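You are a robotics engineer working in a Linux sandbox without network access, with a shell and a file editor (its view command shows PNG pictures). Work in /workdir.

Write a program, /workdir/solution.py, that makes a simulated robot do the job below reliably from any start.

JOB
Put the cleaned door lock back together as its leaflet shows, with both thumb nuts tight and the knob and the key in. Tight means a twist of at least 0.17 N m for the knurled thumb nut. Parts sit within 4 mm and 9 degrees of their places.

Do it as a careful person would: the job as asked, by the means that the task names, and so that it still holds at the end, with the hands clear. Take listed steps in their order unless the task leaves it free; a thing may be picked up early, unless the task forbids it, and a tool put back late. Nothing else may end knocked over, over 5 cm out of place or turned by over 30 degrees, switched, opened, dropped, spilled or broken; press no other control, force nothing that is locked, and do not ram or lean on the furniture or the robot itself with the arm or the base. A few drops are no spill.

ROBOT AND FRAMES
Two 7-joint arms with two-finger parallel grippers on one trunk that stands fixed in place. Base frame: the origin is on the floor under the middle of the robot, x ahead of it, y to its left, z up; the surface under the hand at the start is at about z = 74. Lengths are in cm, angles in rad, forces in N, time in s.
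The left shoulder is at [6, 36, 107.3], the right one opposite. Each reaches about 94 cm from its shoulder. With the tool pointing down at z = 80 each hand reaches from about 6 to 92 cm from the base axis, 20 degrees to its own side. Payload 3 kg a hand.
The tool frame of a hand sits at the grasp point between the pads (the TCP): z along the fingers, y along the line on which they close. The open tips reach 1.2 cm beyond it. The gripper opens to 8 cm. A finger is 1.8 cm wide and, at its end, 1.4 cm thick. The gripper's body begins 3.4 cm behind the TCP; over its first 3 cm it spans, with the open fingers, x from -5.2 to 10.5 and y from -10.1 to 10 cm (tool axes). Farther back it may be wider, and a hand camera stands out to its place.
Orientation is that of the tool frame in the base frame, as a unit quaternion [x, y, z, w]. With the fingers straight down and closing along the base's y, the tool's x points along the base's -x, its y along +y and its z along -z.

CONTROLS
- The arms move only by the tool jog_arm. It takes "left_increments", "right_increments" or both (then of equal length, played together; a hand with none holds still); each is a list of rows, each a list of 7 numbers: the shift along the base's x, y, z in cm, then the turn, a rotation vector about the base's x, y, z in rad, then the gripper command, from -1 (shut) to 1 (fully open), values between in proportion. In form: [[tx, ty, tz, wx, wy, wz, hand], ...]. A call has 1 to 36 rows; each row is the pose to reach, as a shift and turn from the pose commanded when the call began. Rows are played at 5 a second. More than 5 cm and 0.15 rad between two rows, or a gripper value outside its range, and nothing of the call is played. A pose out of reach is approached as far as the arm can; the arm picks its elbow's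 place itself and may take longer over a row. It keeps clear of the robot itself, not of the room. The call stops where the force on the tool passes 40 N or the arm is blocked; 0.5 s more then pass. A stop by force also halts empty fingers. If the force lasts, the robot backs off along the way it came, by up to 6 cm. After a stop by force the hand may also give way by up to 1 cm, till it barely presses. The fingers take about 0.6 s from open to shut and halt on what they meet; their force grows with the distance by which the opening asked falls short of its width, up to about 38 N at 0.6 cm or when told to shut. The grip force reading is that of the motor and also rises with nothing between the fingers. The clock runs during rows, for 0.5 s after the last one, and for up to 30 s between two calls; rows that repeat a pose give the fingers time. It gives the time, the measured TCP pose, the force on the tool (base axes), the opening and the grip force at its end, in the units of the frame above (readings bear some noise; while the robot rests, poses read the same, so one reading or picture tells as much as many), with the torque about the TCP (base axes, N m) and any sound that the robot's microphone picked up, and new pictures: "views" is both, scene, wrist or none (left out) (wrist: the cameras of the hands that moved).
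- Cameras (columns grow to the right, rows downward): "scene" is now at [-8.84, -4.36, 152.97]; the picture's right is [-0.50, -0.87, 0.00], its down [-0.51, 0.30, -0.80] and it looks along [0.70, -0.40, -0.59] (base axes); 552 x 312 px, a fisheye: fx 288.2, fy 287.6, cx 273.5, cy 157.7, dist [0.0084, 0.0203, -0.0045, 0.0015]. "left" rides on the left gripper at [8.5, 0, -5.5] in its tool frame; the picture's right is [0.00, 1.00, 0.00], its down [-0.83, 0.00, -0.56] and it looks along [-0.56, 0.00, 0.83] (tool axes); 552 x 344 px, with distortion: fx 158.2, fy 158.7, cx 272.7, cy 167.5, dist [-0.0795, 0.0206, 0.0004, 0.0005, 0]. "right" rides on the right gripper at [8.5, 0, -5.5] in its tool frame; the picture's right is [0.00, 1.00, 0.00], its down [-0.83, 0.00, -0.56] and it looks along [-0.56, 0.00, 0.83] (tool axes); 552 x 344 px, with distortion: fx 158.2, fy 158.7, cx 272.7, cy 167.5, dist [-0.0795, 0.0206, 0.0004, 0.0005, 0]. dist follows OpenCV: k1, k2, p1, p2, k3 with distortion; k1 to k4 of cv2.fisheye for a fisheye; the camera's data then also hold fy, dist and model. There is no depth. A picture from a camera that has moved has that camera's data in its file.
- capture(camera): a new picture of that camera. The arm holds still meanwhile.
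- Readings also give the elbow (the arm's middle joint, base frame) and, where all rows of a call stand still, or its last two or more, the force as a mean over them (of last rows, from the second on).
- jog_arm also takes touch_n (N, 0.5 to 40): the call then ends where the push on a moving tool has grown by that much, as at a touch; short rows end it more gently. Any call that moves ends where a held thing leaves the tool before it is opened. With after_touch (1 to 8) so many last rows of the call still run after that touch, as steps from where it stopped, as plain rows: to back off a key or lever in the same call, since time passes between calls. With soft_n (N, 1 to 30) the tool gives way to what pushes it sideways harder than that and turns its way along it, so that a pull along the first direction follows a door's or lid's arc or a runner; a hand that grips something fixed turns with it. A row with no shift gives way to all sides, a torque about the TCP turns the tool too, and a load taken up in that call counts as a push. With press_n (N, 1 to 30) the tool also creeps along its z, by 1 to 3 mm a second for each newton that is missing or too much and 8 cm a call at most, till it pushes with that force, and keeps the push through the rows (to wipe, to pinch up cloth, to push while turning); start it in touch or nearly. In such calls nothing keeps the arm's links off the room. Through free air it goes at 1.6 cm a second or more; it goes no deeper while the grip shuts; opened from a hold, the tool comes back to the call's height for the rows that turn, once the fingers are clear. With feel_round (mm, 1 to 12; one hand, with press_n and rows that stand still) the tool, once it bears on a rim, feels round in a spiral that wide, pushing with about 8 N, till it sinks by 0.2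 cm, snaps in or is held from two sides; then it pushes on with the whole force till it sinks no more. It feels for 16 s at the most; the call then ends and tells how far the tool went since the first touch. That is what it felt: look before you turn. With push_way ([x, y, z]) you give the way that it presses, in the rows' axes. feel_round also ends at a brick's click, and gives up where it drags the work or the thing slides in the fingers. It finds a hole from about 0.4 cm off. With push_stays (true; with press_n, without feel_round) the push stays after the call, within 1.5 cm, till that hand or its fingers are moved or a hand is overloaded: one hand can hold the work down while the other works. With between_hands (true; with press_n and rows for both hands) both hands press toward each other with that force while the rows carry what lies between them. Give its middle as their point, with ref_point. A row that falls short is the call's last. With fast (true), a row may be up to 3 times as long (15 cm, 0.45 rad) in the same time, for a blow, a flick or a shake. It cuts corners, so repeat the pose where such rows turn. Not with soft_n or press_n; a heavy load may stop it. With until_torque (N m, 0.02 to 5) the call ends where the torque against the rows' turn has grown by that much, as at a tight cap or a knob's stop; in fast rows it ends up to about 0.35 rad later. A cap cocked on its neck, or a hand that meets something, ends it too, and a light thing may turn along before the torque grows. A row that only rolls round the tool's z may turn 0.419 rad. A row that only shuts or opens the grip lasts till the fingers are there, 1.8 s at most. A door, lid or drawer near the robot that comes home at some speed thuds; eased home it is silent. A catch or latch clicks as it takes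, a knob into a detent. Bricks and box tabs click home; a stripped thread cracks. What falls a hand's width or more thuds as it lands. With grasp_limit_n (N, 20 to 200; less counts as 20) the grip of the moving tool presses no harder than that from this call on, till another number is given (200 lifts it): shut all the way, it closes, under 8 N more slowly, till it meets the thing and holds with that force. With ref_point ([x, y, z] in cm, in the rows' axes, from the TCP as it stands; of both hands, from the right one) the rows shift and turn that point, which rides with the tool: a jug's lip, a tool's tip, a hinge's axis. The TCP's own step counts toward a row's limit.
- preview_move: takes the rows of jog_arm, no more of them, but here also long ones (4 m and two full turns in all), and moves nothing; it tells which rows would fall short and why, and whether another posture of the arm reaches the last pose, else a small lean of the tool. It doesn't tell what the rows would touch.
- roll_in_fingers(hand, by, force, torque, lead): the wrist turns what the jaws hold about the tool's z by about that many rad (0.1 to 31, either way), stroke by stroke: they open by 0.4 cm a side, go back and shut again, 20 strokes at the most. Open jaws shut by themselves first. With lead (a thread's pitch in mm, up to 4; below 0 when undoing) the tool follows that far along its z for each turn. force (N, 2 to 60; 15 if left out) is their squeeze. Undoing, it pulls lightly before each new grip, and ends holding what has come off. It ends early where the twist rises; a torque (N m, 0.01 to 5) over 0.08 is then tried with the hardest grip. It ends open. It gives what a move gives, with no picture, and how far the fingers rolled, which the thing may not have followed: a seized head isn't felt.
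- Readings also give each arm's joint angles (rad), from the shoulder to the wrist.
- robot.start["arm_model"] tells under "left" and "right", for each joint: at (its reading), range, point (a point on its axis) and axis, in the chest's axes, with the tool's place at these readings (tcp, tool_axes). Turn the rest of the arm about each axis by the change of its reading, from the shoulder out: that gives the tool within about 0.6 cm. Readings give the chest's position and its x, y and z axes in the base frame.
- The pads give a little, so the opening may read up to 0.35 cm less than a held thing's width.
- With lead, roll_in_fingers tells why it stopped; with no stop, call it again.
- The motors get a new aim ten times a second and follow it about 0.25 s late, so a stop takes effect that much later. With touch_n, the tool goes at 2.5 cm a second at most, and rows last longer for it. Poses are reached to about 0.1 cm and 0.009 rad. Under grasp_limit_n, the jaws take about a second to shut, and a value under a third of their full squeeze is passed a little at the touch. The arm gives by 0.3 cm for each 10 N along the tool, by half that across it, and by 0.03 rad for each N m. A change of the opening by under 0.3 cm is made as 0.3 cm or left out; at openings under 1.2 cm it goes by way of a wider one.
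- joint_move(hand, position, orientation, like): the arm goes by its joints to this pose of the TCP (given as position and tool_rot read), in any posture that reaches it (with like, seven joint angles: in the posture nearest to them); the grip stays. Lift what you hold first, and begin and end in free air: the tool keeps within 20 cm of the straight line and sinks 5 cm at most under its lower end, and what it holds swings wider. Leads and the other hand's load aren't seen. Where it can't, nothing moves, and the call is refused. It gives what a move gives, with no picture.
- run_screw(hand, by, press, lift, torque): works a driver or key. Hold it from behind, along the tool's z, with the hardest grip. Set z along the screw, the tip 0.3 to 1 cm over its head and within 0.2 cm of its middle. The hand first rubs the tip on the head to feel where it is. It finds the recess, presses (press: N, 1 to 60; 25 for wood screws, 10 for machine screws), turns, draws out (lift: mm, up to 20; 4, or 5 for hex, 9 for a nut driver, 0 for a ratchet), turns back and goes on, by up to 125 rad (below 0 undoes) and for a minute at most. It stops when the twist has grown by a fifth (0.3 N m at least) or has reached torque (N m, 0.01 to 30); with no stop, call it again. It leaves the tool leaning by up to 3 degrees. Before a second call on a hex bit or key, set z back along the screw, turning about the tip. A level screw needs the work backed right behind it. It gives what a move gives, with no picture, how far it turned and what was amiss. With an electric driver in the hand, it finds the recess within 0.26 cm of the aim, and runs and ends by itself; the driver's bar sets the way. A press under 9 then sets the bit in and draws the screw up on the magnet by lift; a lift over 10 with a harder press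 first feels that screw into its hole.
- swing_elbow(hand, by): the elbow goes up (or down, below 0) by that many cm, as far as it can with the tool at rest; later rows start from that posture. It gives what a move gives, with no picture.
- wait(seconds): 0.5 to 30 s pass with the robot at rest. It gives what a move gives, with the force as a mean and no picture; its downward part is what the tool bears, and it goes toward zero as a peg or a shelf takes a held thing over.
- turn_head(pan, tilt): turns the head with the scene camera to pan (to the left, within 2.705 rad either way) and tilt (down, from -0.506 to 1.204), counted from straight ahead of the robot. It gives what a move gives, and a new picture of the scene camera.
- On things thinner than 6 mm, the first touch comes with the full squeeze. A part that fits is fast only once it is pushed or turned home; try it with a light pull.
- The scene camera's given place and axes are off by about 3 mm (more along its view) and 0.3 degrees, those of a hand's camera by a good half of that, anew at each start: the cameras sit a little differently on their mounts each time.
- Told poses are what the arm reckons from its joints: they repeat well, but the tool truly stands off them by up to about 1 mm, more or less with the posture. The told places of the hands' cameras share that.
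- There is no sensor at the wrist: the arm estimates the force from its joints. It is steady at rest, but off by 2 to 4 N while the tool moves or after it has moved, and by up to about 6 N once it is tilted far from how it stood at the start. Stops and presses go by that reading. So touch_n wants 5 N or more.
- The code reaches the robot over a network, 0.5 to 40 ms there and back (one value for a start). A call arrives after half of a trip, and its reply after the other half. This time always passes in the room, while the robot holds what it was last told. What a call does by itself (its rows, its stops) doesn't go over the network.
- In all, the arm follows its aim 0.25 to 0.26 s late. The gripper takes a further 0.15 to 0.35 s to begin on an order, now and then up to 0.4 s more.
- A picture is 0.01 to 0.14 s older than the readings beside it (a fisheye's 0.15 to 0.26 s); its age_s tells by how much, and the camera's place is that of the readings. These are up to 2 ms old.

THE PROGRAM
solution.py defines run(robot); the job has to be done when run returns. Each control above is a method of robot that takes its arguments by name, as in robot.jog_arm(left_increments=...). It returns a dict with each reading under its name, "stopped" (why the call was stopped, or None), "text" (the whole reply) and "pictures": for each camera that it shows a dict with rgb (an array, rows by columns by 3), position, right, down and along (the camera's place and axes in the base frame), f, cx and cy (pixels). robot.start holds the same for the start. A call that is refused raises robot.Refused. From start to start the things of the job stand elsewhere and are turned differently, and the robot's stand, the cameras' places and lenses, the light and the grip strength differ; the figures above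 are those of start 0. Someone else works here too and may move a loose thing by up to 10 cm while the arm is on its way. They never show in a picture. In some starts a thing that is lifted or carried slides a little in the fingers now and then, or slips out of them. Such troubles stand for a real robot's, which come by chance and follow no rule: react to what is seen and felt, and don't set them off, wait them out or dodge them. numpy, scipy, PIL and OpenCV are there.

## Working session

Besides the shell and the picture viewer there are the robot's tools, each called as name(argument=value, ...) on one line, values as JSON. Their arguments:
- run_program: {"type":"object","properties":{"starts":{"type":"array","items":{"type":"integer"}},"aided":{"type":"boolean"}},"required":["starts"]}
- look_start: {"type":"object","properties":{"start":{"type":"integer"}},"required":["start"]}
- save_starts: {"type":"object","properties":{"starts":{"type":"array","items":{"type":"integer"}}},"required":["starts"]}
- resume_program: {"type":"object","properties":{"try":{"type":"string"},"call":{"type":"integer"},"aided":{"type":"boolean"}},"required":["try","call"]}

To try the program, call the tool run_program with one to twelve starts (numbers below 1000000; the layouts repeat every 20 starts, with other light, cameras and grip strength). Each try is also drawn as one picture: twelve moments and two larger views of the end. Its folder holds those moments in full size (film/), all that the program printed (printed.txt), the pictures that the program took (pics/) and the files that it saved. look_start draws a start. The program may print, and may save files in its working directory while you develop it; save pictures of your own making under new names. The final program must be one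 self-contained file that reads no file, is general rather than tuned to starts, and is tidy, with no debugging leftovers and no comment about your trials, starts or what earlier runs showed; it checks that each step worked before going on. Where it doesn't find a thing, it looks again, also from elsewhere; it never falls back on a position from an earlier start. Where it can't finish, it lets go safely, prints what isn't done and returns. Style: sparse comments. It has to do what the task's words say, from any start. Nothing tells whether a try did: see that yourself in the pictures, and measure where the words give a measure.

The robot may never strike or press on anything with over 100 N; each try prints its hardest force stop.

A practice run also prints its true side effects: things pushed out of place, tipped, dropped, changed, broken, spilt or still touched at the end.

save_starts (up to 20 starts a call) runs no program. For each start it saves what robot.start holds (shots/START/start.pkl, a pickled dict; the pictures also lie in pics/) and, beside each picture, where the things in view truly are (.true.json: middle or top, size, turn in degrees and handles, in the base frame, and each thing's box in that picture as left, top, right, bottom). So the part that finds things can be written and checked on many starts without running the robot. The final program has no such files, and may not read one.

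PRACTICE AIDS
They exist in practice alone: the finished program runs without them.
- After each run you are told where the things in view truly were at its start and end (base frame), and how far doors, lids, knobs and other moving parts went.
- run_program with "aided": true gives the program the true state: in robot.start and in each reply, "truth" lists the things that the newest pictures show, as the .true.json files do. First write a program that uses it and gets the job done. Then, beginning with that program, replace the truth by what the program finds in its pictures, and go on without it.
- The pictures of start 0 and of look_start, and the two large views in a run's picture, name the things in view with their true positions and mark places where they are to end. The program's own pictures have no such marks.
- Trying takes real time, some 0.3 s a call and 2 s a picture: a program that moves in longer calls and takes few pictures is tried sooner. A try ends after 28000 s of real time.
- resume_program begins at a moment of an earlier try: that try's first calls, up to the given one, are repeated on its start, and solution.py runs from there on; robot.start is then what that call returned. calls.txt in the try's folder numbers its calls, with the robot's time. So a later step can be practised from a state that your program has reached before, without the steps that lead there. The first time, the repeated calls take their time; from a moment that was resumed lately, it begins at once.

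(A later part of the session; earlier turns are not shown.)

```bash
cd /workdir && cat src/h_fitter.py
```

```text
# Doubts about a held part, in the tool's axes.
IN_FINGERS = np.array([0.03, 0.01, 0.003, 0.002, 0.004, 0.002])
ROUND_IN_FINGERS = {COVER: np.array([0.03, 0.01, 0.003, 0.004, 0.004, 0.015]),
                    KEY: np.array([0.03, 0.01, 0.003, 0.01, 0.004, 0.02]),
                    KNOB_STEM: np.array([0.02, 0.02, 0.03, 0.015, 0.01, 0.03])}
EDGEWISE = np.array([0.05, 0.01, 0.05, 0.03, 0.05, 0.04])
SLIDING = np.array([0.03, 0.01, 0.2, 0.003, 0.1, 0.003])
ALONG_TABLE = np.array([0.1, 0.1, 1e-5, 1e-5, 1e-5, 0.01])
PADS = 0.35 * Z

# Where to try a part that doesn't go in: how far ahead and aside of the hand's camera, and how many degrees turned.
TRIES = [(0, 0, 0), (0.1, 0, 0), (-0.1, 0, 0), (0, 0.09, 0), (0, -0.09, 0), (0.2, 0, 0), (-0.2, 0, 0)]
BOLT_TRIES = [(0, 0, 0), (0, 0.1, 0), (0, -0.1, 0), (0.15, 0, 0), (-0.15, 0, 0), (0, 0.2, 0), (0, -0.2, 0)]
FELT_TRIES = [(0, 0, 0), (0, 0, 0), (0, 0, 1.2), (0, 0, -1.2)]
KNOB_TURNS = [(0, 0, by) for by in (0, 12, -12, -24, 24, 36, -36, -46, 46, 0)]
KEY_TAPS = [(0, 0, by) for by in (4, -4, -8, 8, 12, -12, 0)] + sorted(
    ((0.13 * ahead, 0.12 * aside, 0) for ahead in range(-3, 4) for aside in range(-2, 3) if 0 < abs(ahead) + abs(aside) < 4),
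    key=lambda tap: np.hypot(tap[0], 1.6 * tap[1]))
FELT_IN = (COVER, KEY, KNOB)

# The studs' lead in mm, the turn in rad that takes a nut down, and one that shows that it hasn't caught.
LEAD, THREAD, SPINNING = 1.0, 35, 60


def plumb(tool):
    """The tool's axes, in its own frame, pitched so that z points down."""
    return turn(Y * np.arctan2(-tool[2, 0], -tool[2, 2]))


class Fitter(Worker):
    """Picks the parts up and puts them in. gripped is the held part's pose in the tool frame, in_hand the same as last seen."""

    def __init__(self, robot):
        super().__init__(robot)
        self.planner = Planner(self.scene, self.right, self.left)
        self.gripped = self.lifted = None

    @property
    def edgewise(self):
        """Whether the key is held across its bow, about which it can swing."""
        return self.held.shape is KEY and abs(self.gripped[1, 0]) > 0.7

    def grip(self, move):
        self.use(move.arm)
        arm, part, grip = move.arm, move.part, move.grip
        self.travel(move.pose @ grip.tool @ frame(-2.2 * Z), move.opening)
        play = ALONG_TABLE / (10 if part.shape is SPRING else 1)
        pose, support = fit(part.shape, move.pose, [arm.look()], play, others=self.scene.blockers(part))
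        part.sure = False
        if support < 0.12 or part.apart(pose, move.pose) > 0.5:
            raise Trouble(f"the {part.name} isn't where it was")
        tool = pose @ grip.tool
        arm.settle(tool @ frame(-2.2 * Z), 0.08)
        bias = np.clip((arm.aim - arm.pose)[:3, 3], -0.15, 0.15) * [1, 1, 0]
        way = [shifted(tool @ frame(-back * Z), bias) for back in (1.8, 1.5, 1.2, 0.95, 0.75, 0.55, 0.4, 0.25, 0.12, 0)]
        arm.follow(way, touch_n=7)
        if np.abs((inv(tool) @ arm.pose)[:3, 3]).max() > 0.35:
            raise Trouble(f"the fingers didn't get down to the {part.name}")
        arm.set_opening(0)
        if not -0.45 < arm.width - grip.width < 0.3 or arm.width < 0.2:
            raise Trouble(f"the grip on the {part.name} failed")
        self.gripped = self.in_hand = frame((inv(arm.pose) @ tool)[:3, 3] * [1, 0, 1]) @ inv(grip.holding)

    def step(self, tool, step, force=7):
        """Goes straight to a pose or to a touch on the way, with the part still in the fingers; tells whether it touched."""
        stop = self.arm.move(tool, step, touch_n=force)
        if self.arm.width < 0.2 or "left the tool" in (stop or ""):
            raise Trouble(f"the {self.held.name} slipped out")
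        return bool(stop)

    def lift(self, part):
        self.held, part.rolled = part, 0.0
        sunk = -self.scene.heights(part).gap(apply(part.pose, part.shape.skin), 0.3)
        if self.step(shifted(self.arm.aim, Z * max(1.6, sunk + 0.3)), 0.3, 15):
            raise Trouble(f"the {part.name} is caught")
        self.lifted = self.arm.aim
        self.check_hold()

    def erect(self):
        hanging, way = self.planner.raising(self.in_hand, self.scene.heights(self.held))
        if way is None:
            raise Trouble("there is no room to raise the key")
        self.travel(way[0])
        stop = self.arm.follow(way)
        self.gripped = self.in_hand = hanging
        if stop or self.step(shifted(way[-1], 3 * Z), 1, 15):
            raise Trouble("the key can't be raised")
        self.lifted = self.arm.aim
        self.check_hold()

    def in_fingers(self, view, shape, guess, play=None, reaches=(3, 2, 1.5, 1.5)):
        """Fits the held part, or a piece of it, in a view; returns its pose in the tool frame and the support for that."""
        tool = view.tool
        if play is None:
            play = EDGEWISE if self.edgewise else ROUND_IN_FINGERS.get(shape, IN_FINGERS)
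        whole = [] if shape is self.held.shape else [(self.held.shape, tool @ guess)]
        pose, support = fit(shape, tool @ guess, [view], play, tool[:3, :3] @ plumb(tool), whole, reaches, apply(inv(guess), PADS))
        return inv(tool) @ pose, support

    def turned(self, degrees):
        return twisted(self.gripped, np.r_[0, 0, 0, rad(degrees)], PADS)

    def check_hold(self, over_lock=False):
        """Finds the held part in a new picture, which it returns.

        Thin parts are hard to make out against the dark lock, and the spring's coils would pass for a slide.
        """
        part, shape, view = self.held, self.held.shape, self.arm.look()
        if (shape is KNOB or self.edgewise) and not over_lock:
            self.square_up(view)
        yaws = (0, 2, -2, 4, -4) if shape is COVER else (0,)
        self.in_hand, support = max((self.in_fingers(view, shape, self.turned(Z * yaw)) for yaw in yaws), key=SCORE)
        if shape is SPRING:
            return view
        slides = [shifted(self.gripped, down * plumb(view.tool)[:, 2]) for down in (0, 0.5)]
        slides += [self.turned(Y * pitch) for pitch in (10, -10, 22, -22)]
        slid, better = max((self.in_fingers(view, shape, slide, SLIDING, (6, 4, 3, 2, 1.5, 1.5)) for slide in slides), key=SCORE)
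        margin = 0.22 if part.tall and over_lock else 0.12
        if better > max(support, 0.23) + margin and part.apart(slid, self.gripped) > 0.35:
            pivot = np.linalg.norm(twist_between(self.gripped, slid)[3:])
            self.gripped = self.in_hand = slid
            if pivot > rad(16) or shape is NUT:
                raise Trouble(f"the {part.name} has slid in the fingers")
        elif max(support, better) < 0.18:
            raise Trouble(f"the {part.name} is not in the fingers as it was taken")
        return view

    def square_up(self, view):
        """Finds the lean and heading of a part that is held by a round head, which may turn in the fingers."""
        stem, headings, least, lead = (KEY, [0], 0.3, 0) if self.edgewise else (KNOB_STEM, (0, 22, -22, 45), 0.5, 0.14)
        guesses = [self.turned((roll, pitch, 0)) @ frame(axes=turn(Z * rad(heading)))
                   for roll in (0, 3, -3, 6, -6, 9, -9) for pitch in (0, 6, -6, 12, -12) for heading in headings]
        fits = [self.in_fingers(view, stem, guess, reaches=(2.5, 1.5, 1.5)) for guess in guesses]
        pose, support = max(fits, key=lambda found: found[1] - 0.1 * self.held.apart(found[0], self.gripped))
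        if support >= max(least, fits[0][1] + lead):
            self.gripped = pose

    def check_case(self, view):
        """Follows the case in a view past the held part."""
        scene, part = self.scene, self.held
        others = scene.things(part)[1:] + [(part.shape, view.tool @ self.in_hand)]
        lock, support = fit(CASE, scene.lock, [view], ALONG_TABLE / 5, others=others, reaches=(2.5, 1.5, 1.5))
        if support < 0.3 and part.shape is not COVER:
            lock, support = fit(CASE, scene.lock, [view], LEVEL, others=others, reaches=(8, 5, 3, 2, 1.5))
        if support > 0.25:
            scene.move_lock(lock)
        elif part.shape is not COVER:
            self.case_lost = True
            raise Trouble("the case isn't where it was")

    def target(self, part):
        """A part's place, suited to how its neighbours lie."""
        scene = self.scene
        place, follower = scene.place(part), scene.named("follower")
        if part.shape is KNOB:
            return place @ frame(axes=turn(Z * twist_between(place, follower.nearest(follower.pose, place))[5] / 2))
        return place

    def insert(self, part, in_lock):
        """Sets the held part in at its place in the lock or in its holder."""
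        arm, shape = self.arm, part.shape
        depth = 0.35 + (part.entry - part.place[2, 3] if in_lock else HOLDERS.high[2] - part.stand[2, 3])
        seat, leeway = {NUT: (0.37, 0.85), SPRING: (-0.12, 0.42)}.get(shape, (-0.12, 0.9 if part.tall else 0.35))

        def tool_at(height, ahead=0, aside=0, yaw=0, along=0):
            place = self.target(part) if in_lock else part.stand
            tool = place @ frame((along, 0, height), turn(Z * rad(yaw))) @ inv(self.in_hand)
            return shifted(tool, unit(np.cross(tool[:3, 1], -Z)) * ahead + tool[:3, 1] * aside)

        def aim():
            view = self.check_hold(over_lock=True)
            if in_lock:
                self.check_case(view)

        tries = FELT_TRIES if shape in FELT_IN else BOLT_TRIES if shape in (DEAD_BOLT, LATCH) else TRIES
        short = -0.45 * (shape is SPRING)
        for attempt, offset in enumerate(tries):
            if attempt and part.tall:
                self.travel(self.lifted)
                self.check_hold()
            if not attempt or part.tall:
                self.travel(tool_at(max(depth + 0.7, 3.2), along=short))
                aim()
                self.step(tool_at(depth, along=short), 0.3)
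            aim()
            arm.settle(tool_at(depth, *offset, along=short))
            above = arm.aim
            if shape is SPRING:
                # With one end brought against the case's wall, the other is clear of the latch.
                arm.follow([shifted(above, self.scene.lock[:3, 0] * (along - short)) for along in (-0.2, 0, 0.15, 0.28, 0.28, 0.15, 0.07)])
            if self.lower(part, tool_at(seat)[2, 3], leeway - seat):
                return
            if shape is SPRING:
                self.step(shifted(arm.aim, 2.5 * Z), 0.4, 20)
                break
            self.step(shifted(arm.aim, Z * (above - arm.aim)[2, 3]), 0.4, 20)
        raise Trouble(f"the {part.name} doesn't go in")

    def lower(self, part, floor, leeway):
        """Lowers the tool toward a height, feeling for the way past edges; tells whether it came within leeway of it."""
        arm = self.arm
        for _ in range(4):
            self.step(shifted(arm.aim, Z * (floor - arm.aim[2, 3])), 0.09, 9)
            if arm.pose[2, 3] < floor + leeway:
                if part.shape is COVER:
                    self.rock(floor - 0.2)
                return True
            if self.edgewise:
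                sank = self.work_in(KEY_TAPS)
            else:
                sank = part.shape is KNOB and self.work_in(KNOB_TURNS) or part.shape in FELT_IN and self.feel_in()
            if not sank:
                break
        return False

    def feel_in(self):
        """Rubs the held part round on what it bears on; tells whether it sank."""
        arm, level = self.arm, self.arm.pose[2, 3]
        arm.follow([arm.aim] * 2, press_n=8, feel_round=6, push_way=[0, 0, -1])
        arm.commanded = arm.told
        return arm.pose[2, 3] < level - 0.15

    def work_in(self, tries):
        """If the held part's tip stands on the rim of its hole, turns it or taps round till it sinks; tells whether it did."""
        arm, heights = self.arm, self.scene.heights(self.held)
        start, tip = arm.aim, (arm.pose @ self.in_hand)[:3, 3]
        if not 1.3 < tip[2] < 2.9 or np.linalg.norm((tip - self.scene.place(self.held)[:3, 3])[:2]) > 1:
            return False
        for ahead, aside, by in tries:
            tool = twisted(start, np.r_[start[:3, :2] @ (-ahead, aside) - 0.3 * Z, Z * rad(by)], tip)
            if heights.room(tool, arm.width, 0.1) > 0:
                if ahead or aside:
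                    arm.follow([shifted(pose, 0.7 * Z) for pose in (arm.aim, arm.aim, tool, tool)])
                arm.move(tool, 0.25)
                if arm.pose[2, 3] < start[2, 3] - 0.15:
                    return True
        return False

    def rock(self, floor):
        """Presses the cover down and turns it a little each way, so that no corner stays on the rim."""
        arm = self.arm
        pressed, middle = shifted(arm.aim, Z * (floor - arm.aim[2, 3])), self.scene.lock[:3, 3]
        phases = np.linspace(0, 2 * np.pi, 17)
        twists = np.c_[0.12 * np.sin(2 * phases), 0.12 * np.sin(3 * phases), np.outer(rad(1.5) * np.sin(phases), [0, 0, 0, 1])]
        arm.follow([twisted(pressed, twist, middle) for twist in twists])

    def set_down(self, goal):
        tool = goal @ inv(self.in_hand)
        self.travel(shifted(tool, 1.2 * Z))
        self.step(tool, 0.1, 6)

    def let_go(self, part, slack):
        arm = self.arm
        part.pose, self.held = arm.pose @ self.in_hand, None
        arm.set_opening(max(1.5, arm.width + 0.1 + 2 * slack))
        arm.move(arm.aim @ frame(-2.5 * Z), step=0.5, rest=0)

    def tighten(self, nut):
        """Runs the nut between the fingers down its stud till it resists for good, and turns it tight; tells whether it is."""
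        self.held, resisted = None, False
        for _ in range(10):
            stop, rolled = self.arm.roll(by=30, torque=0.25 if nut.rolled < 0.85 * THREAD else 0.15, lead=LEAD)
            nut.rolled += rolled
            if stop and "torque" not in stop or nut.rolled > SPINNING and rolled > 11:
                return False
            if stop and resisted and rolled < 0.4 or nut.rolled > 1.3 * THREAD and rolled < 11:
                return self.bear_down(nut)
            resisted = bool(stop)
        return False

    def bear_down(self, nut, stroke=1.3):
        """Turns the nut on with the fingertips pressed on its top, which twists it harder than the jaws can.

        Tells whether it did so with the nut down on the cover.
        """
        arm = self.arm
        arm.move(shifted(arm.aim, 2.2 * Z), 0.5)
        under = frame(np.r_[arm.pose[:2, 3], nut.place[2, 3]])
        under, _ = fit(NUT, under, [arm.look()], ALONG_TABLE, others=self.scene.blockers(nut))
        back = turn(Z * min(0, arm.limits[6, 1] - 0.2 - stroke - arm.joints[6]))
        top = frame(apply(under, Z * (NUT.high[2] + TIPS)), aligning(arm.aim[:3, 2], -Z) @ arm.aim[:3, :3] @ back)
        arm.set_opening(1.3)
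        arm.settle(shifted(top, 0.8 * Z))
        done = not arm.move(shifted(arm.aim, -1.9 * Z), 0.25) and arm.pose[2, 3] < top[2, 3] + 0.2 and arm.force[2] > 14
        done = done and not arm.move(arm.aim @ frame(axes=turn(Z * stroke)))
        arm.move(shifted(arm.aim, Z * (top[2, 3] + 0.8 - arm.aim[2, 3])), 0.5, rest=0)
        self.in_hand = inv(arm.pose) @ under
        return done

    def verify(self, part):
        """Looks whether the part sits in its place, and how the others do; in doubt, it looks again from other sides."""
        scene, views, taken, amiss = self.scene, [], [], [part]
        shut = part.shape is COVER or scene.named("cover").fitted
        others = [other for other in scene.parts if other.fitted and other is not part and (other.tall or not shut)]
        for _ in range(2):
            views += self.look_round(apply(scene.place(amiss[0]), amiss[0].shape.centre), apply(scene.lock, CASE.corners), taken)
            self.case_lost = not scene.follow_lock(views)
            if not self.case_lost:
                amiss = [one for one in (*others, part) if not scene.check_seat(one, views) and (one.tall or one is part)]
            if not amiss:
                break
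        for one in amiss:
            one.fitted = one.fitted and one is part
        return part not in amiss

    def draw_latch(self, look):
        """Slides the latch out to its place if it lies so far in that the spring has no room behind it."""
        scene, arm, latch = self.scene, self.right, self.scene.named("latch")
        if look:
            self.verify(latch)
        move = (inv(scene.place(latch)) @ latch.pose)[0, 3] > 0.17 and self.planner.fetching(latch, [], True)
        if move and move.goal is None:
            latch.pose = scene.place(latch)
            self.grip(move)
            arm.settle(shifted(arm.aim, (latch.pose - arm.pose @ self.in_hand)[:3, 3] * [1, 1, 0]))
            self.let_go(latch, 0.22)
            self.verify(latch)

    def carry_out(self, move):
        part = move.part
        on_stud = 0 < part.rolled < SPINNING and np.abs((move.pose - self.scene.place(part))[:3, 3] / [0.4, 0.4, 0.9]).max() < 1
        self.grip(move)
        part.astray = move.goal is None
        if not on_stud:
            self.lift(part)
        if move.goal is None:
            if part.shape is KEY and self.edgewise:
                self.erect()
            if not on_stud:
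                self.insert(part, True)
            fast = part.shape is not NUT or self.tighten(part)
            self.let_go(part, 0.22 + 0.6 * (part.entry > 2.3))
            part.fitted = self.verify(part) and fast
        elif move.goal is part.stand:
            self.insert(part, False)
            self.let_go(part, 0.8)
        else:
            self.set_down(move.goal)
            self.let_go(part, 0.5)

    def put_back(self, part):
        part.pose = self.arm.pose @ self.in_hand
        if part.tall and part.pose[2, 2] > 0.5:
            try:
                self.insert(part, False)
                return self.let_go(part, 0.8)
            except Trouble as trouble:
                print(trouble)
        if self.arm.width > 0.2:
            self.set_down(self.planner.putting_down(part, self.in_hand, self.arm))
            self.let_go(part, 0.6)

    def recover(self):
        """Lays down what the hand still holds, and gets the hand clear."""
        arm, part = self.arm, self.held
        for _ in range(2):
            if self.held is not None:
                arm.set_opening(0)
            if self.held is not None and arm.width > 0.2:
                try:
                    self.put_back(part)
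                except Trouble as trouble:
                    print(trouble)
        if self.held is not None:
            pose = arm.pose @ self.in_hand
            if arm.width > 0.2:
                arm.move(shifted(arm.aim, -Z * (pose[2, 3] + 2)), 0.3, touch_n=6)
            part.pose, part.astray, self.held = shifted(pose, Z * (RIM * part.tall - pose[2, 3])), True, None
        if arm.aim[2, 3] < TALLEST or arm.opening == 0:
            arm.set_opening(max(arm.opening, arm.width + 0.6 * (arm.width > 0.2)))
            arm.move(arm.aim @ frame(-2.5 * Z), step=0.5)

    def advance(self, part):
        """Does the next thing that brings a part nearer to its place."""
        if not self.right.calibrated:
            self.begin()
        if self.case_lost:
            self.survey()
        for other in self.scene.loose:
            if not other.sure and (other.astray or other is part):
                self.find(other)
        if part.astray and part.shape is not NUT and self.scene.sits(part, part.pose):
            part.fitted = True
            return
        if part.shape is SPRING:
            self.draw_latch(look=part.astray)
        move = self.planner.next_move(part)
        if not move.part.sure:
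            return self.find(move.part)
        try:
            self.carry_out(move)
        except Trouble:
            self.planner.distrust(move)
            raise

    def install(self, part):
        for _ in range(14):
            try:
                self.advance(part)
            except (Trouble, ValueError) as trouble:
                print(trouble)
                part.sure = False
                self.recover()
            if part.fitted:
                return
        raise Trouble(f"giving up on the {part.name}")

    def withdraw(self):
        for _ in range(2):
            try:
                return self.park(self.arm)
            except Trouble as trouble:
                print(trouble)


def run(robot):
    fitter = Fitter(robot)
    scene = fitter.scene
    try:
        for _ in range(len(scene.parts) + 2):
            if scene.loose:
                fitter.install(scene.loose[0])
    except Trouble as trouble:
        print(trouble)
    fitter.withdraw()
    print(f"Not done: {', '.join(part.name for part in scene.loose)}." if scene.loose else "The lock is together.")
```

```bash
cd /workdir && cat src/f_t_planner.py src/e_parts.py
```

```text
@dataclass
class Move:
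    """Take the part, which lies at pose, with this arm, grip and opening, and bring it to goal (None: into the lock)."""
    part: Part
    arm: Arm
    pose: np.ndarray
    grip: np.record
    opening: float
    cost: float
    goal: np.ndarray = None


class Planner:
    """Chooses the next move for a part: straight in, else to where it can be gripped better, else a part in its way."""

    TIGHTNESS = ((0, 0.9, 0.5), (0.5, 0.5, 0.3), (1.8, 0.25, 0.1))

    def __init__(self, scene, right, left):
        self.scene, self.right, self.left = scene, right, left
        self.rng, self.doubts = np.random.default_rng(0), {}

    def distrust(self, move):
        """Makes moves like one that failed less welcome."""
        self.doubts.setdefault(move.part, []).append(move.pose @ move.grip.tool)

    @staticmethod
    def reaches(arm, tool):
        return all(arm.posture(pose) is not None for pose in (tool, shifted(tool, 3 * Z), tool @ frame(-2.2 * Z)))

    def picks(self, part, poses, grips, heights, arm):
        """The ways to take a part, which lies at any of the poses, the best first."""
        tools = (np.array(poses)[:, None] @ grips.tool).reshape(-1, 4, 4)
        lean = np.arccos(-np.clip(tools[:, 2, 2], -1, 1))
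        costs = np.tile(grips.cost, len(poses)) + 2 * lean + arm.strain(tools)
        for failed in self.doubts.get(part, ()):
            costs += 2 * np.exp(-np.sum((tools - failed) ** 2, (1, 2)))
        index = np.flatnonzero(lean < rad(55))
        index, (extra, slack, margin) = np.tile(index, 3), np.repeat(self.TIGHTNESS, len(index), 0).T
        costs, openings = costs[index] + extra, np.clip(grips.width[index % len(grips)] + 2 * slack, 1.3, 8)
        order = np.argsort(costs, kind="stable")
        for some in np.split(order, range(200, len(order), 1000)):
            for back, wide in itertools.product((0, 1, 2.2), np.unique(margin)):
                free = margin[some] != wide
                free[~free] = heights.fits(tools[index[some[~free]]] @ frame(-back * Z), openings[some[~free]], wide)
                some = some[free]
            for k in some:
                pose, grip = poses[index[k] // len(grips)], grips[index[k] % len(grips)]
                if part.allows(grip, openings[k]) and self.reaches(arm, tools[index[k]]):
                    yield Move(part, arm, pose, grip, openings[k], costs[k])

    def entries(self, part, place, heights, arm):
        """The grips with which the part can be set in at a place; those with room for the fingers, if there are any."""
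        grips = part.grips[[heights.room(place @ grip.tool, 0, 0.2, fingers=False) > 0
                            and self.reaches(arm, place @ grip.tool) for grip in part.grips]]
        grips.cost += 1.5 * arm.strain(place @ grips.tool)
        for margin, sunk in ((0.3, 0), (0.1, 0), (0, 0.25))[0 if len(part.grips) > 10 else 2:]:
            roomy = heights.fits(frame(sunk * Z) @ place @ grips.tool, np.maximum(1.5, grips.width + 0.5), margin)
            if roomy.any():
                return grips[roomy]
        return grips

    def set_downs(self, part, heights, away_from=()):
        """Upright poses on free spots of the board, the most open first."""
        def distance(blocked):
            return cv2.distanceTransform(np.uint8(~blocked), cv2.DIST_L2, 5) * Heights.CELL

        grid = np.stack(np.meshgrid(np.arange(-24, 25, 3.0), np.arange(-17, 12, 3.0), [0]), -1).reshape(-1, 3)
        free, low = (distance(blocked)[Heights.cells(grid)] for blocked in (np.abs(heights.values) > 0.1, heights.values > 4))
        merit = np.minimum(free, 5) + 0.3 * np.minimum(low, 12) - 0.03 * np.linalg.norm(grid - part.centre, axis=1)
        for point in away_from:
            merit -= np.maximum(0, 14 - np.linalg.norm((grid - point)[:, :2], axis=1))
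        poses = [frame(grid[i] - turn(Z * yaw) @ part.shape.centre * [1, 1, 0], turn(Z * yaw))
                 for i in np.argsort(-merit)[:10] for yaw in rad(self.rng.permutation(12) * 30)]
        footprints = [apply(pose, part.shape.skin) for pose in poses]
        return [pose for pose, points in zip(poses, footprints)
                if heights.at(points, 1.0).max() < 0.1 and heights.at(points).min() > -0.1]

    @staticmethod
    def laid(part, upright, tilt_left):
        """The part's pose over an upright one with so much of its present tilt left, just touching the ground."""
        righted = part.righted(part.pose)
        tilt = rotvec(aligning(Z, righted[:3, 2]))
        level = turn(-tilt) @ righted[:3, :3]
        axes = upright[:3, :3] @ level.T @ turn(unit(tilt) * min(tilt_left, np.linalg.norm(tilt))) @ level
        pose = frame(apply(upright, part.shape.centre) - axes @ part.shape.centre, axes) @ inv(righted) @ part.pose
        return shifted(pose, Z * (upright[2, 3] + 0.05 - apply(pose, part.shape.skin)[:, 2].min()))

    def staging(self, part, heights, goals, arm):
        """A move that lays the part down at one of the goals: upright if it can, on its side if it is upside down."""
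        tilt = angle(part.righted(part.pose)[:3, 2], Z)
        levels = [(0, 0), (rad(12), 0.5), (rad(24), 1.5), (rad(32), 3)] * (not part.tall)
        levels += [(rad(90), 3)] * bool(tilt > rad(120)) + [(tilt, 8)] * bool(tilt > rad(30))
        if not levels or not goals:
            return None
        grips = part.carrying(self.rng)
        tools = np.array([self.laid(part, HOME, tilt_left) for tilt_left, _ in levels])[:, None] @ grips.holding
        drops = np.maximum(0, 0.05 - lowest_of_hand(tools, grips.width + 1))
        extras = np.array(levels)[:, 1:] + 3 * drops + 99 * (drops > 0.4)
        grips.cost += extras.min(0)
        for move in itertools.islice(self.picks(part, [part.pose], grips[grips.cost < 99], heights, arm), 100):
            index = np.argmax(grips.cost == move.grip.cost)
            level = extras[:, index].argmin()
            for goal in goals:
                goal = shifted(self.laid(part, goal, levels[level][0]), Z * drops[level, index])
                tool = goal @ move.grip.holding
                if heights.room(tool, move.grip.width + 1, 0.3) > -0.1 and self.reaches(arm, tool):
                    return replace(move, goal=goal)
        return None

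    def putting_down(self, part, in_hand, arm):
        """Where a held part can be laid down as it is."""
        heights = self.scene.heights(part)
        for goal in self.set_downs(part, heights):
            goal = self.laid(part, goal, np.pi)
            if heights.room(goal @ inv(in_hand), arm.width + 1, 0.3) > -0.4 and self.reaches(arm, goal @ inv(in_hand)):
                return goal
        raise Trouble(f"there is no room to put the {part.name} down")

    def stowing(self, part, heights, arm):
        """A move that stands the key or the knob in its holder."""
        if not part.tall or part.on_stand(part.pose):
            return None
        grips = self.entries(part, part.stand, heights, arm)
        move = next(self.picks(part, [part.pose @ turned for turned in part.alike], grips, heights, arm), None)
        return move and replace(move, goal=part.stand)

    def raising(self, in_hand, heights):
        """A way for the tool that pushes the tip of a key, pinched across its bow, against a holder till it hangs straight.

        Returns the key's pose in the tool frame by then, and the way if there is room for one.
        """
        bow, swing = apply(in_hand, BOW), np.arctan2(*-in_hand[[0, 2], 2])
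        hanging, slope = twisted(in_hand, np.r_[0, 0, 0, -swing * Y], bow), min(abs(swing), rad(60))
        for a, b in (side for block in (KEY_BLOCK, KNOB_BLOCK) for side in zip(block, np.roll(block, -1, 0))):
            along = np.r_[unit(b - a), 0]
            out = np.cross(along, Z)
            tip, axes = np.r_[(a + b) / 2, 0.8] + 0.28 * out, tool_axes(np.arctan2(*out[1::-1]) + np.pi * (swing < 0))
            upright = frame(tip, axes @ hanging[:3, :3])
            way = [twisted(upright, np.r_[0, 0, 0, along * slope * left], tip)
                   @ inv(twisted(hanging, np.r_[0, 0, 0, Y * swing * left], bow)) for left in np.linspace(1, 0, 20)]
            way = [shifted(way[0], 0.8 * out), *way, way[-1], shifted(way[-1], 0.8 * out)]
            if (heights.fits(np.array(way), np.full(len(way), 2.4), 0.4).all() and heights.gap(apply(way[0] @ in_hand, KEY.skin), 0.3) > 0
                    and all(self.reaches(self.right, tool) for tool in (way[0], way[-1]))):
                return hanging, way
        return hanging, None

    def erecting(self, key, heights):
        """A move that takes a fallen key across its bow, to be raised and put in."""
        grips = key.carrying(self.rng)
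        grips = grips[(np.abs(grips.holding[:, 0, 1]) > 0.99) & (grips.width > 2) & (grips.holding[:, 2, 2] < 0.35)]
        for move in itertools.islice(self.picks(key, [key.pose], grips, heights, self.right), 30):
            hanging, way = self.raising(inv(move.grip.holding), heights)
            tool = self.scene.place(key) @ inv(hanging)
            if way and heights.room(tool, 4, 0.2) > 0 and self.reaches(self.right, tool):
                return move
        return None

    def fetching(self, part, ignored, hopeful):
        heights = self.scene.heights(part, *ignored, hopeful=hopeful)
        grips = self.entries(part, self.scene.place(part), heights, self.right)

        def direct(pose, turns):
            return next(self.picks(part, [pose @ turned for turned in turns], grips, heights, self.right), None)

        move = direct(part.pose, part.alike)
        if part.shape is KEY and not move:
            move = self.erecting(part, heights)
        if not len(grips) or move and move.cost < 3 + 3 * part.tall:
            return move
        upright = [turned for turned in part.alike if turned[2, 2] > 0.999]

        def handy(goal):
            if part.shape is KEY or part.tall and part.pose[2, 2] < -0.5:
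                return True
            onward = direct(self.laid(part, goal, np.pi) if part.tall else goal, upright)
            return onward and onward.cost < 6

        @cache
        def goals():
            return list(itertools.islice(filter(handy, self.set_downs(part, heights)), 30))

        for arm in (self.right, self.left):
            if not move or move.cost > 6:
                other = self.stowing(part, heights, arm) or self.staging(part, heights, goals(), arm)
                move = other if other and (not move or other.cost + 1 < move.cost) else move
        return move

    def clearing(self, other, part):
        heights = self.scene.heights(other)
        goals = self.set_downs(other, heights, [part.centre, self.scene.place(part)[:3, 3]])
        moves = (self.stowing(other, heights, arm) or self.staging(other, heights, goals, arm) for arm in (self.right, self.left))
        return next(filter(None, moves), None)

    def next_move(self, part):
        near = [other for other in self.scene.loose if other is not part and other.pose is not None
                and min(np.linalg.norm(other.centre - at) for at in (part.centre, self.scene.place(part)[:3, 3]))
                < other.shape.radius + (12 if other.tall else 6)]
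        for hopeful in (False, True):
            move = self.fetching(part, [], hopeful)
            if not move and near and self.fetching(part, near, hopeful):
                blocking = near
                for other in sorted(near, key=lambda other: (other.shape is not KEY, -np.linalg.norm(other.centre - part.centre))):
                    fewer = [one for one in blocking if one is not other]
                    blocking = fewer if fewer and self.fetching(part, fewer, hopeful) else blocking
                move = next(filter(None, (self.clearing(other, part) for other in blocking)), None)
            if move:
                return move
        raise Trouble(f"there is no room to take the {part.name}")


def spins(axis, count, about=(0, 0, 0)):
    return [twisted(HOME, np.r_[0, 0, 0, axis * 2 * np.pi * i / count], np.array(about)) for i in range(count)]


def grips_at(points, closings, approaches, widths, depths, costs, aside=0.0, askew=np.eye(3)):
    """Ways to hold a part: the tool's pose in the part's frame as it comes and as it holds, the width and a cost.

    depths tell how far the points lie beyond the TCP; askew is a turn of the tool that shutting the jaws takes out.
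    """
    grips = np.recarray(len(closings), [("tool", float, (4, 4)), ("holding", float, (4, 4)), ("width", float), ("cost", float)])
    axes = np.stack([np.cross(closings, approaches), closings, approaches], -1)
    offsets = np.outer(aside, X) - np.outer(depths, Z)
    for poses, turned in ((grips.holding, axes), (grips.tool, axes @ askew)):
        poses[:] = HOME
        poses[:, :3, :3], poses[:, :3, 3] = turned, points + (turned @ offsets[..., None])[..., 0]
    grips.width, grips.cost = widths, costs
    return grips


def from_above(point, closing, width, depth, pitches=(0,), turns=2, cost=0.0):
    closings = np.repeat([spin[:3, :3] @ closing for spin in spins(Z, turns)], len(pitches), 0)
    pitches = np.tile(rad(pitches), turns)
    approaches = Rotation.from_rotvec(closings * pitches[:, None]).apply(-Z)
    return grips_at(point, closings, approaches, width, depth, cost + 4 * np.abs(pitches))


def pinches(points, closings, width, cost=0.0):
    return [(np.array(point, float), closing, width, cost) for point in points for closing in closings]


def around(axis, start):
    return [turn(axis * rad(by)) @ start for by in range(0, 180, 10)]


class Part:
    """A loose part. place is where it belongs and entry the height of its underside when it starts to go in.

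    grips are fit for putting it in, and holds are lines through it at whose ends it may be pinched to move it about.
    alike are the turns that leave it the same, stand is a pose that the board offers it, and least is the merit
    that a sighting of it must have.
    """

    def __init__(self, name, shape, material, place, entry, grips, holds=(), alike=(HOME,), stand=None, least=0.68):
        self.name, self.shape, self.material, self.place, self.entry = name, shape, material, frame(place), entry
        self.grips, self.holds, self.alike = np.hstack(grips).view(np.recarray), holds, alike
        self.stand = None if stand is None else frame(stand)
        self.tall, self.least = bool(shape.high[2] > 3), least
        self.pose, self.merit, self.not_at, self.rolled = None, 0.0, [], 0.0
        self.sure = self.astray = self.fitted = False

    def carrying(self, rng, count=40000):
        """Many grips from above on the part as it lies, some shallow, off the middle or askew."""
        points, closings, widths, costs = (np.array(column) for column in zip(*self.holds))
        up = self.pose[2, :3]
        odds = np.maximum(0.8 - np.abs(closings @ up), 1e-6) ** 2
        chosen = rng.choice(len(odds), count, p=odds / odds.sum())
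        closings = closings[chosen] * rng.choice([-1, 1], (count, 1))
        pitches = rng.uniform(-1, 1, (count, 1)) * rng.choice([0.2, 0.95], (count, 1))
        approaches = Rotation.from_rotvec(closings * pitches).apply(unit(closings * (closings @ up)[:, None] - up + 1e-9))
        depths = rng.uniform(0.3, 1.05, count)
        aside, roll, yaw = (rng.uniform(-1, 1, (count, 3)) * (rng.random((count, 3)) < 0.5) * [0.6, 0.4, 0.25]).T
        costs = (costs[chosen] + 2 * np.maximum(0, depths - 0.6) + 6 * np.maximum(0, depths - 0.9)
                 + 2 * np.abs(aside) + 4 * np.abs(roll) + 5 * np.abs(yaw))
        askew = Rotation.from_rotvec(np.outer(roll, X) + np.outer(yaw, Z)).as_matrix()
        return grips_at(points[chosen], closings, approaches, widths[chosen], depths, costs, aside, askew)

    def allows(self, grip, opening):
        """Whether the hand keeps clear of the part, both open and, but for the pads, shut."""
        for tool, width in ((grip.tool, opening - 0.25), (grip.holding, grip.width + 0.24)):
            points, boxes = apply(inv(tool), self.shape.skin)[:, None], hand_boxes(width)
            if np.any(np.all((points > boxes[:, 0]) & (points < boxes[:, 1]), 2)):
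                return False
        return True

    @property
    def centre(self):
        return apply(self.pose, self.shape.centre)

    def on_stand(self, pose):
        return (self.stand is not None and np.linalg.norm((pose - self.stand)[:3, 3]) < 0.6
                and self.nearest(pose, self.stand)[:3, :3].trace() > 2.9)

    def righted(self, pose):
        return max((pose @ turned for turned in self.alike), key=lambda other: round(other[2, 2], 3))

    def nearest(self, pose, to):
        """Of the poses that look like this one, that which is least turned from another."""
        return max((pose @ turned for turned in self.alike), key=lambda other: np.sum(other[:3, :3] * to[:3, :3]))

    def apart(self, a, b):
        probes = self.shape.probes[0][:16] + self.shape.centre
        return np.linalg.norm(apply(self.nearest(a, b), probes) - apply(b, probes), axis=1).max()


def lock_parts():
    """The parts, in the leaflet's order."""
    # At the higher slants the knob's ball hides its spindle from the hand's camera.
    slants = (0, 12, -12, 24, -24, 36, -36, 48, -48, 60, -60)
    lever = dict(grips=[from_above(point, closing, width, depth, cost=cost + extra)
                        for point, closing, width, cost in (((-1.2, 0, 0.17), Y, 2.56, 0), ((0, 0, 0.17), X, 5.76, 1))
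                        for depth, extra in ((0.95, 0), (1.1, 0.7))],
                 holds=pinches([(-2, 0, 0.22), (-1.2, 0, 0.22), (-0.2, 0, 0.22), (-1.2, 0, 0.13)], [Y], 2.56)
                 + pinches([(0, 0, 0.22), (0, 0, 0.13)], [X], 5.76, 0.5),
                 alike=spins(X, 2, LEVER.centre))
    # The cover hangs level only if the jaws shut about along the line from its boss to its middle.
    balanced = [(np.array([*HUB, 0.9]), turn(Z * rad(45 + by)) @ X, 2.78, abs(by) / 10)
                for by in (0, 10, -10, 20, -20)]
    nut = dict(grips=[from_above((0, 0, 0.87), Y, 2.38, 0.6, turns=24)], alike=spins(Z, 24),
               holds=pinches([(0, 0, 0.75), (0, 0, 1.0)], around(Z, X), 2.38)
               + pinches([(0, 0, 0.65), *[(*(0.5 * way[:2] * s), 0.65) for way in (X, Y) for s in (1, -1)]], [Z], 1.3, 1))
    return [
        # The dead bolt's head is aimed best into its notch with the camera outside the case.
        Part("dead bolt", DEAD_BOLT, "blue", (-3.67, -1.6, SEAT), RIM,
             [from_above((-4.95, 0, 0.85), closing, 2.56, 0.6, turns=1, cost=cost) for closing, cost in ((Y, 0), (-Y, 2))],
             pinches([(x, 0, z) for x in (-4.8, -3.8, -2.8) for z in (0.5, 1.1)], [Y], 2.56)
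             + pinches([(-1, 0, 0.2), (0.3, 0, 0.2)], [Y], 2.2, 1)
             + pinches([(-3.85, y, 1.15) for y in (-0.7, 0, 0.7)], [X], 3.3, 1)
             + pinches([(-3.4, y, 0.77) for y in (-0.7, 0, 0.7)], [Z], 1.55, 1)),
        Part("brass lever", LEVER, "brass", (-1.28, -1.6, 0.8), 1.75, stand=(*BRASS_REST, 1), **lever),
        Part("copper lever", LEVER, "copper", (-1.28, -1.6, 1.17), 1.75, stand=(*COPPER_REST, 1), **lever),
        Part("latch", LATCH, "brass", (-2.54, 2.4, SEAT), RIM, [from_above((0.1, 0, 0.7), Y, 0.8, 0.85)],
             pinches([(x, 0, z) for x in (-2, -0.7, 0.5) for z in (0.35, 0.7)], [Y], 0.8)
             + pinches([(-4.2, 0, 0.5), (-4.2, 0, 1.1)], [Y], 1.76, 1.5) + pinches([(2.3, 0, 0.45)], [Y], 4.04, 1)
             + pinches([(4.07, y, z) for y in (-1.6, 1.6) for z in (0.3, 0.55)], [X], 4.61, 1)
             + pinches([(-0.8, 0, 0.53)], [Z], 1.07, 1)),
        Part("follower", FOLLOWER, "brass", (*HUB, SEAT), 1.25, [from_above((0, 0, 1.32), Y, 1.64, 0.93, turns=24)],
             pinches([(0, 0, 0.25), (0, 0, 0.8), (0, 0, 1.32)], around(Z, X), 1.64)
             + 4 * pinches([(0, 0, 0.7)], [Y], 2.7, 0.5)
             + 2 * pinches([(x, y, 0.79) for x in (-0.35, 0.35) for y in (-0.35, 0.35)], [Z], 1.58, 0.5), spins(Z, 2)),
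        Part("spring", SPRING, "steel", (5.5, 2.4, SEAT), 1.25, [from_above((-0.3, 0, 0.6), Y, 1.16, 0.9)],
             pinches([(x, 0, 0.6) for x in (-0.8, 0, 0.8)], around(X, Y), 1.16) + 5 * pinches([(0, 0, 0.6)], [X], 3.0, 1.5),
             [a @ b for a in spins(X, 72, SPRING.centre) for b in spins(Z, 2)], least=0.5),
        Part("cover", COVER, "black", (0, 0, 2.08), STUD_TOP,
             [from_above(point, closing, width, 0.66, cost=cost) for point, closing, width, cost in balanced], balanced, stand=(*COVER_REST, 1)),
        Part("first nut", NUT, "steel", (*STUDS[0], 2.36), STUD_TOP, **nut),
        Part("second nut", NUT, "steel", (*STUDS[1], 2.36), STUD_TOP, **nut),
        Part("key", KEY, "steel", (*KEYHOLE, SEAT), 2.35,
             [from_above(BOW, Y, 0.44, 0.35, slants[:7])],
             3 * pinches([BOW], [X], 2.4) + 3 * pinches([BOW], [Y], 0.44) + pinches([BOW], around(Y, X)[2:5] + around(Y, X)[-4:-1], 2.4, 1)
             + pinches([(0, 0, 3.4), (0, 0, 2.3)], around(Z, X)[::3], 0.56, 1) + pinches([(0, 0, 3.4)], [Z], 6.8, 2),
             stand=(*KEY_HOLDER, 0)),
        Part("knob", KNOB, "brass", (*HUB, 0.85), 3.4, [from_above((0, 0, 4.95), Y, 4.4, 0.34, [slant], 24, cost=2.5 * (slant > 12)) for slant in slants],
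             pinches([(0, 0, 4.95)], around(Z, X), 4.4), spins(Z, 4), (*KNOB_HOLDER, 0.3), least=0.6)]
```

```bash
cd /workdir && cat src/d_arm.py src/c_w_search.py
```

```text
WORK_SPOT = (45, -5, 74.9)
CAMERA, TIPS = np.array([8.5, 0, -5.5]), 1.3


def camera_at(point, yaw, pitch=0.0):
    """The tool pose that puts the hand's camera at a point."""
    axes = tool_axes(yaw, pitch)
    return frame(point - axes @ CAMERA, axes)


class Arm:
    """One arm with its hand camera. Its poses are in the board's frame, which it takes to lie at origin.

    mount and offset are how the camera and the fingers stand off their told places.
    """

    def __init__(self, robot, side):
        self.robot, self.side = robot, side
        self.outward = 1 if side == "left" else -1
        model = robot.start["arm_model"][side]
        chest = frame(robot.start["chest position"], np.array(robot.start["chest axes"]).T)
        self.zero, self.limits = np.array(model["at"]), np.array(model["range"])
        self.pivots, self.axes = apply(chest, model["point"]), unit(np.array(model["axis"]) @ chest[:3, :3].T)
        self.zero_pose = chest @ frame(model["tcp"], Rotation.from_matrix(np.array(model["tool_axes"]).T).as_matrix())
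        self.mount, self.offset, self.origin = np.eye(4), np.eye(4), frame(WORK_SPOT)
        self.sharpening, self.calibrated = 0.0, False
        self.read(robot.start)
        self.commanded, self.opening = self.told, 8.0

    @property
    def pose(self):
        return inv(self.origin) @ self.told @ self.offset

    @property
    def aim(self):
        return inv(self.origin) @ self.commanded @ self.offset

    def in_base(self, pose):
        return self.origin @ pose @ inv(self.offset)

    def read(self, reply):
        def own(name):
            return np.array(reply[f"{self.side}_{name}"])

        self.told = frame(own("position"), Rotation.from_quat(own("tool_rot")).as_matrix())
        self.joints, self.width = own("joint angles"), float(own("width"))
        self.force, self.torque = own("contact_force"), own("ft_torque")
        return reply

    def chain(self, joints):
        """The tool's pose, and each joint's pivot and axis."""
        moved, pivots, axes = np.eye(4), [], []
        for pivot, axis, by in zip(self.pivots, self.axes, joints - self.zero):
            pivots.append(apply(moved, pivot))
            axes.append(moved[:3, :3] @ axis)
            spin = turn(axis * by)
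            moved = moved @ frame(pivot - spin @ pivot, spin)
        return moved @ self.zero_pose, np.array(pivots), np.array(axes)

    def solve(self, pose, joints):
        """Joint angles for a pose, with the third joint left as it is."""
        joints, free = np.array(joints, float), [0, 1, 3, 4, 5, 6]
        for _ in range(25):
            at, pivots, axes = self.chain(joints)
            error = np.r_[(pose[:3, 3] - at[:3, 3]) / 30, cv2.Rodrigues(pose[:3, :3] @ at[:3, :3].T)[0].ravel()]
            if np.abs(error).max() < 1e-3:
                joints[6] = (joints[6] - self.limits[6].mean() + np.pi) % (2 * np.pi) - np.pi + self.limits[6].mean()
                return joints
            jacobian = np.c_[np.cross(axes, at[:3, 3] - pivots) / 30, axes][free]
            step = np.linalg.solve(jacobian @ jacobian.T + 1e-4 * np.eye(6), jacobian @ error)
            joints[free] += step * min(1, 0.6 / np.abs(step).max())
        return None

    def posture(self, pose, caution=1.0):
        """A posture clear of the joints' ends, with the elbow up and not out toward the room."""
        pose = self.in_base(pose)
        to = pose[:3, 3] - self.pivots[0]
        heading = np.arctan2(to[1], to[0]) * self.axes[0, 2]
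        guess = np.array([heading, 0.4, 0, 2.2, 0, 0.6, 0])
        guess[6] = rotvec(inv(self.chain(guess)[0]) @ pose)[2]
        for swing in (0, 0.3, -0.3, 0.6, -0.6, 0.9, -0.9):
            guess[2] = swing
            joints = self.solve(pose, guess)
            if joints is None:
                if swing == 0:
                    return None
                continue
            margin = np.minimum(joints - self.limits[:, 0], self.limits[:, 1] - joints)
            elbow_out = (self.chain(joints)[1][3, 1] - self.pivots[0, 1]) * self.outward
            if np.all(margin + 0.1 * (1 - caution) > [0.1, 0.1, 0.1, 0.015, 0.1, 0.1, 0.25]) and elbow_out < 3.5:
                return joints
        return None

    def strain(self, tools):
        """How near the wrist would come to the ends of its turn, from 0 to 1, for many poses."""
        tools = self.in_base(tools)
        to = tools[..., :3, 3] - self.pivots[0]
        wrist = (np.arctan2(to[..., 1], to[..., 0]) + np.arctan2(tools[..., 0, 1], tools[..., 1, 1])) * self.axes[0, 2]
        return ramp(wrapped(wrist - self.limits[6].mean()), np.pi - 1.3, np.pi)

    def sweep(self, joints, count):
        """The tool's poses while each joint turns evenly to a new posture."""
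        return np.array([inv(self.origin) @ self.chain(between)[0] for between in np.linspace(self.joints, joints, count)])

    def order(self, control, **arguments):
        try:
            return getattr(self.robot, control)(**arguments)
        except self.robot.Refused as refusal:
            raise Trouble(f"the {self.side} arm refuses: {refusal}") from None

    def swing_to(self, pose):
        joints, pose = self.posture(pose, 0), self.in_base(pose)
        if joints is None:
            raise Trouble(f"the {self.side} arm can't reach that far")
        reply = self.read(self.order("joint_move", hand=self.side, position=pose[:3, 3].tolist(), like=joints.tolist(),
                                     orientation=Rotation.from_matrix(pose[:3, :3]).as_quat().tolist()))
        self.commanded = self.told if reply["stopped"] else pose
        if reply["stopped"]:
            raise Trouble(f"the {self.side} arm was stopped: {reply['stopped']}")

    def straighten(self, clear):
        """Takes out, above a height, the twist that the upper arm has gathered. A folded arm bears less of it."""
        for height in (clear + 6, clear + 3, clear + 1.3):
            raised = shifted(self.aim, Z * max(0, height - self.aim[2, 3]))
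            joints = self.posture(raised, 0)
            if joints is not None:
                twisted_too_far = abs(joints[2] - self.joints[2]) > (0.3 if joints[3] > 2.8 else 0.8)
                if twisted_too_far and not self.move(raised, 4.5, rest=0):
                    if lowest_of_hand(self.sweep(joints, 20), np.full(20, self.width)).min() > clear - 1.2:
                        self.swing_to(raised)
                return

    def off(self, pose):
        """How far the tool is from a pose, a tenth of a radian counting as a centimetre."""
        return np.linalg.norm(twist_between(self.pose, pose) * np.repeat([1, 10], 3))

    def follow(self, poses, **options):
        """Goes through the poses, a fifth of a second each; tells why it stopped on the way, if it did."""
        while poses:
            bridge = self.line_to(poses[0], 4.6)[:-1]
            way = (bridge + poses)[:24]
            rows = [[*twist_between(self.commanded, self.in_base(pose)).tolist(), self.opening / 4 - 1] for pose in way]
            reply = self.read(self.order("jog_arm", **{f"{self.side}_increments": rows}, **options))
            short, done = "out of reach" in reply["text"], len(way)
            self.commanded = self.told if reply["stopped"] or short else self.in_base(way[-1])
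            if short:
                done -= np.argmin([self.off(pose) for pose in way[::-1]])
            if reply["stopped"] or self.off(way[done - 1]) > 2.8:
                return (reply["stopped"] or "out of reach").split(";")[0]
            poses = poses[max(1, done - len(bridge)):]
        return None

    def line_to(self, pose, step=3.0, start=None):
        start = self.aim if start is None else start
        twist = twist_between(start, pose)
        count = int(np.ceil(max(np.linalg.norm(twist[:3]) / step, np.linalg.norm(twist[3:]) / 0.14, 0.5)))
        return [twisted(start, twist * (i + 1) / count, start[:3, 3]) for i in range(count)]

    def way_to(self, goal, step):
        """Poses from here to the goal, much as turning each joint evenly would give them."""
        joints = next((found for found in (self.posture(goal, caution) for caution in (1, 0)) if found is not None), None)
        if joints is None:
            raise Trouble(f"the {self.side} arm can't reach that far")
        count = max(np.linalg.norm((goal - self.aim)[:3, 3]) / step, np.abs(joints - self.joints).max() / 0.1)
        way = self.sweep(joints, int(count) + 2)
        errors = np.linspace(twist_between(way[0], self.aim), twist_between(way[-1], goal), len(way))
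        return [twisted(pose, error, pose[:3, 3]) for error, pose in zip(errors, way)]

    def move(self, pose, step=3.0, rest=1, **options):
        return self.follow(self.line_to(pose, step) + [pose] * rest, **options)

    def settle(self, pose, within=0.035):
        """Goes to the pose and takes out what friction leaves of the way."""
        self.move(pose, step=1.5)
        for _ in range(3):
            if self.off(pose) > 0.8:
                raise Trouble(f"the {self.side} hand doesn't get to its place")
            error = twist_between(self.pose, pose)
            if np.linalg.norm(error[:2]) < within and abs(error[2]) < 0.1 and np.linalg.norm(error[3:]) < within / 7:
                break
            self.move(twisted(self.aim, 0.8 * np.clip(error, -0.15, 0.15), self.aim[:3, 3]))

    def set_opening(self, opening):
        self.opening = float(np.clip(opening, 0, 8))
        return self.follow([self.aim] * 3)

    def roll(self, **options):
        reply = self.read(self.order("roll_in_fingers", hand=self.side, **options))
        self.commanded, self.opening = self.told, self.width
        return reply["stopped"], reply["fingers rolled"]

    def look(self):
        return View(self.order("capture", camera=self.side)["pictures"][self.side], self)


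class Hull:
    """How much each cell of a block of space shows one material in all the views."""

    def __init__(self, views, material, low, high, cell, shape=None):
        self.low, self.cell = low, cell
        self.grid = np.stack(np.meshgrid(*[np.arange(a, b, cell) for a, b in zip(low, high)], indexing="ij"), -1)
        steepness = np.array([unit(view.eye - self.grid[:, :, :1] * [1, 1, 0])[..., 2:] ** 3 for view in views])
        shown, counted = sum(weight * sample(view.showing(material, shape), view.project(self.grid))
                             for view, weight in zip(views, steepness / steepness.max(0))).transpose(3, 0, 1, 2)
        self.values = (shown / np.maximum(counted, min(len(views), 1.5))) ** 2

    def at(self, points):
        return ndimage.map_coordinates(self.values, np.moveaxis((points - self.low) / self.cell, -1, 0), order=1)

    def match(self, shape, axes, centres):
        """For many poses at once: the material on the shape's upper side, less that just beside it."""
        points, normals, beside = shape.probes
        up = axes[:, 2] @ normals.T
        inside, outside = (self.at(centres[:, None] + (points + gap * normals) @ axes.transpose(0, 2, 1))
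                           for gap in (-0.1, 0.55))
        return (np.average(inside, 1, shape.paints(points + shape.centre) * (np.maximum(up, 0) + 0.1))
                - 0.8 * np.average(outside, 1, beside * (1 - up ** 2) + 1e-6))

    def search(self, shape, ground, allowed, count, lifts, toppled):
        """Likely poses of the shape, the best first.

        ground gives the height under points, and the shape may lie lifts over it; toppled is the chance that it isn't upright.
        """
        rng = np.random.default_rng(0)
        top = self.values.max(2)
        odds = (top * (1.05 - ndimage.uniform_filter(top, round(7 / self.cell))) ** 2 * allowed(self.grid[:, :, 0])).ravel()
        spots = self.grid[:, :, 0].reshape(-1, 3)[rng.choice(len(odds), count, p=(odds + 1e-9) / (odds + 1e-9).sum())]
        spots[:, 2] = rng.choice(lifts, count)
        odd = rng.random(count) < 0.5
        turns = Rotation.from_rotvec(Z * rng.uniform(0, 2 * np.pi, (count, 1)))
        sides = np.pi / 2 * rng.choice([X, -X, Y, -Y, 2 * X], count) * (rng.random((count, 1)) < toppled)
        turns = turns * Rotation.from_rotvec(0.4 * odd[:, None] * rng.normal(size=(count, 3))) * Rotation.from_rotvec(sides)

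        def rate(turns, spots):
            axes, centres = turns.as_matrix(), spots * [1, 1, 0]
            placed = centres[:, None] + shape.probes[0] @ axes.transpose(0, 2, 1)
            centres[:, 2] = (ground(placed) - placed[..., 2]).max(1) + spots[:, 2]
            return self.match(shape, axes, centres) - 0.06 * (spots[:, 2] + (odd | sides.any(1))) - ~allowed(centres), centres

        merit, centres = rate(turns, spots)
        for size in np.geomspace(1, 0.12, 30):
            spin = size * rng.normal(size=(count, 3)) * np.where(odd[:, None], 1, Z) * min(0.6, 1.6 / shape.radius)
            new_turns, pivots = Rotation.from_rotvec(spin) * turns, rng.choice(shape.probes[0], count)
            new_spots = spots + size * rng.normal(size=(count, 3)) * (0.4 + 0.15 * shape.radius) * [1, 1, 0.4]
            new_spots += (turns.apply(pivots) - new_turns.apply(pivots)) * [1, 1, 0]
            new_spots[:, 2] = np.clip(new_spots[:, 2], 0, max(lifts) + 1)
            new_merit, new_centres = rate(new_turns, new_spots)
            better = new_merit > merit
            turns[better], spots[better] = new_turns[better], new_spots[better]
            merit[better], centres[better] = new_merit[better], new_centres[better]
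        order = np.argsort(-merit)
        return [frame(centre - axes @ shape.centre, axes) for centre, axes in zip(centres[order], turns.as_matrix()[order])]

    def swivel(self, shape, pose, head, count=20000):
        """The likeliest poses that leave the shape's head about where it is, some of them upside down."""
        axes = Rotation.random(count, 0).as_matrix()
        origins = apply(pose, head) - axes @ head
        inverted = axes[:, 2, 2] < -0.97
        origins[inverted] += np.random.default_rng(0).normal(0, 0.5, (inverted.sum(), 3))
        order = np.argsort(-self.match(shape, axes, origins + axes @ shape.centre))
        return [frame(origins[i], axes[i]) for i in (*order[:8], *order[inverted[order]][:4])]
```

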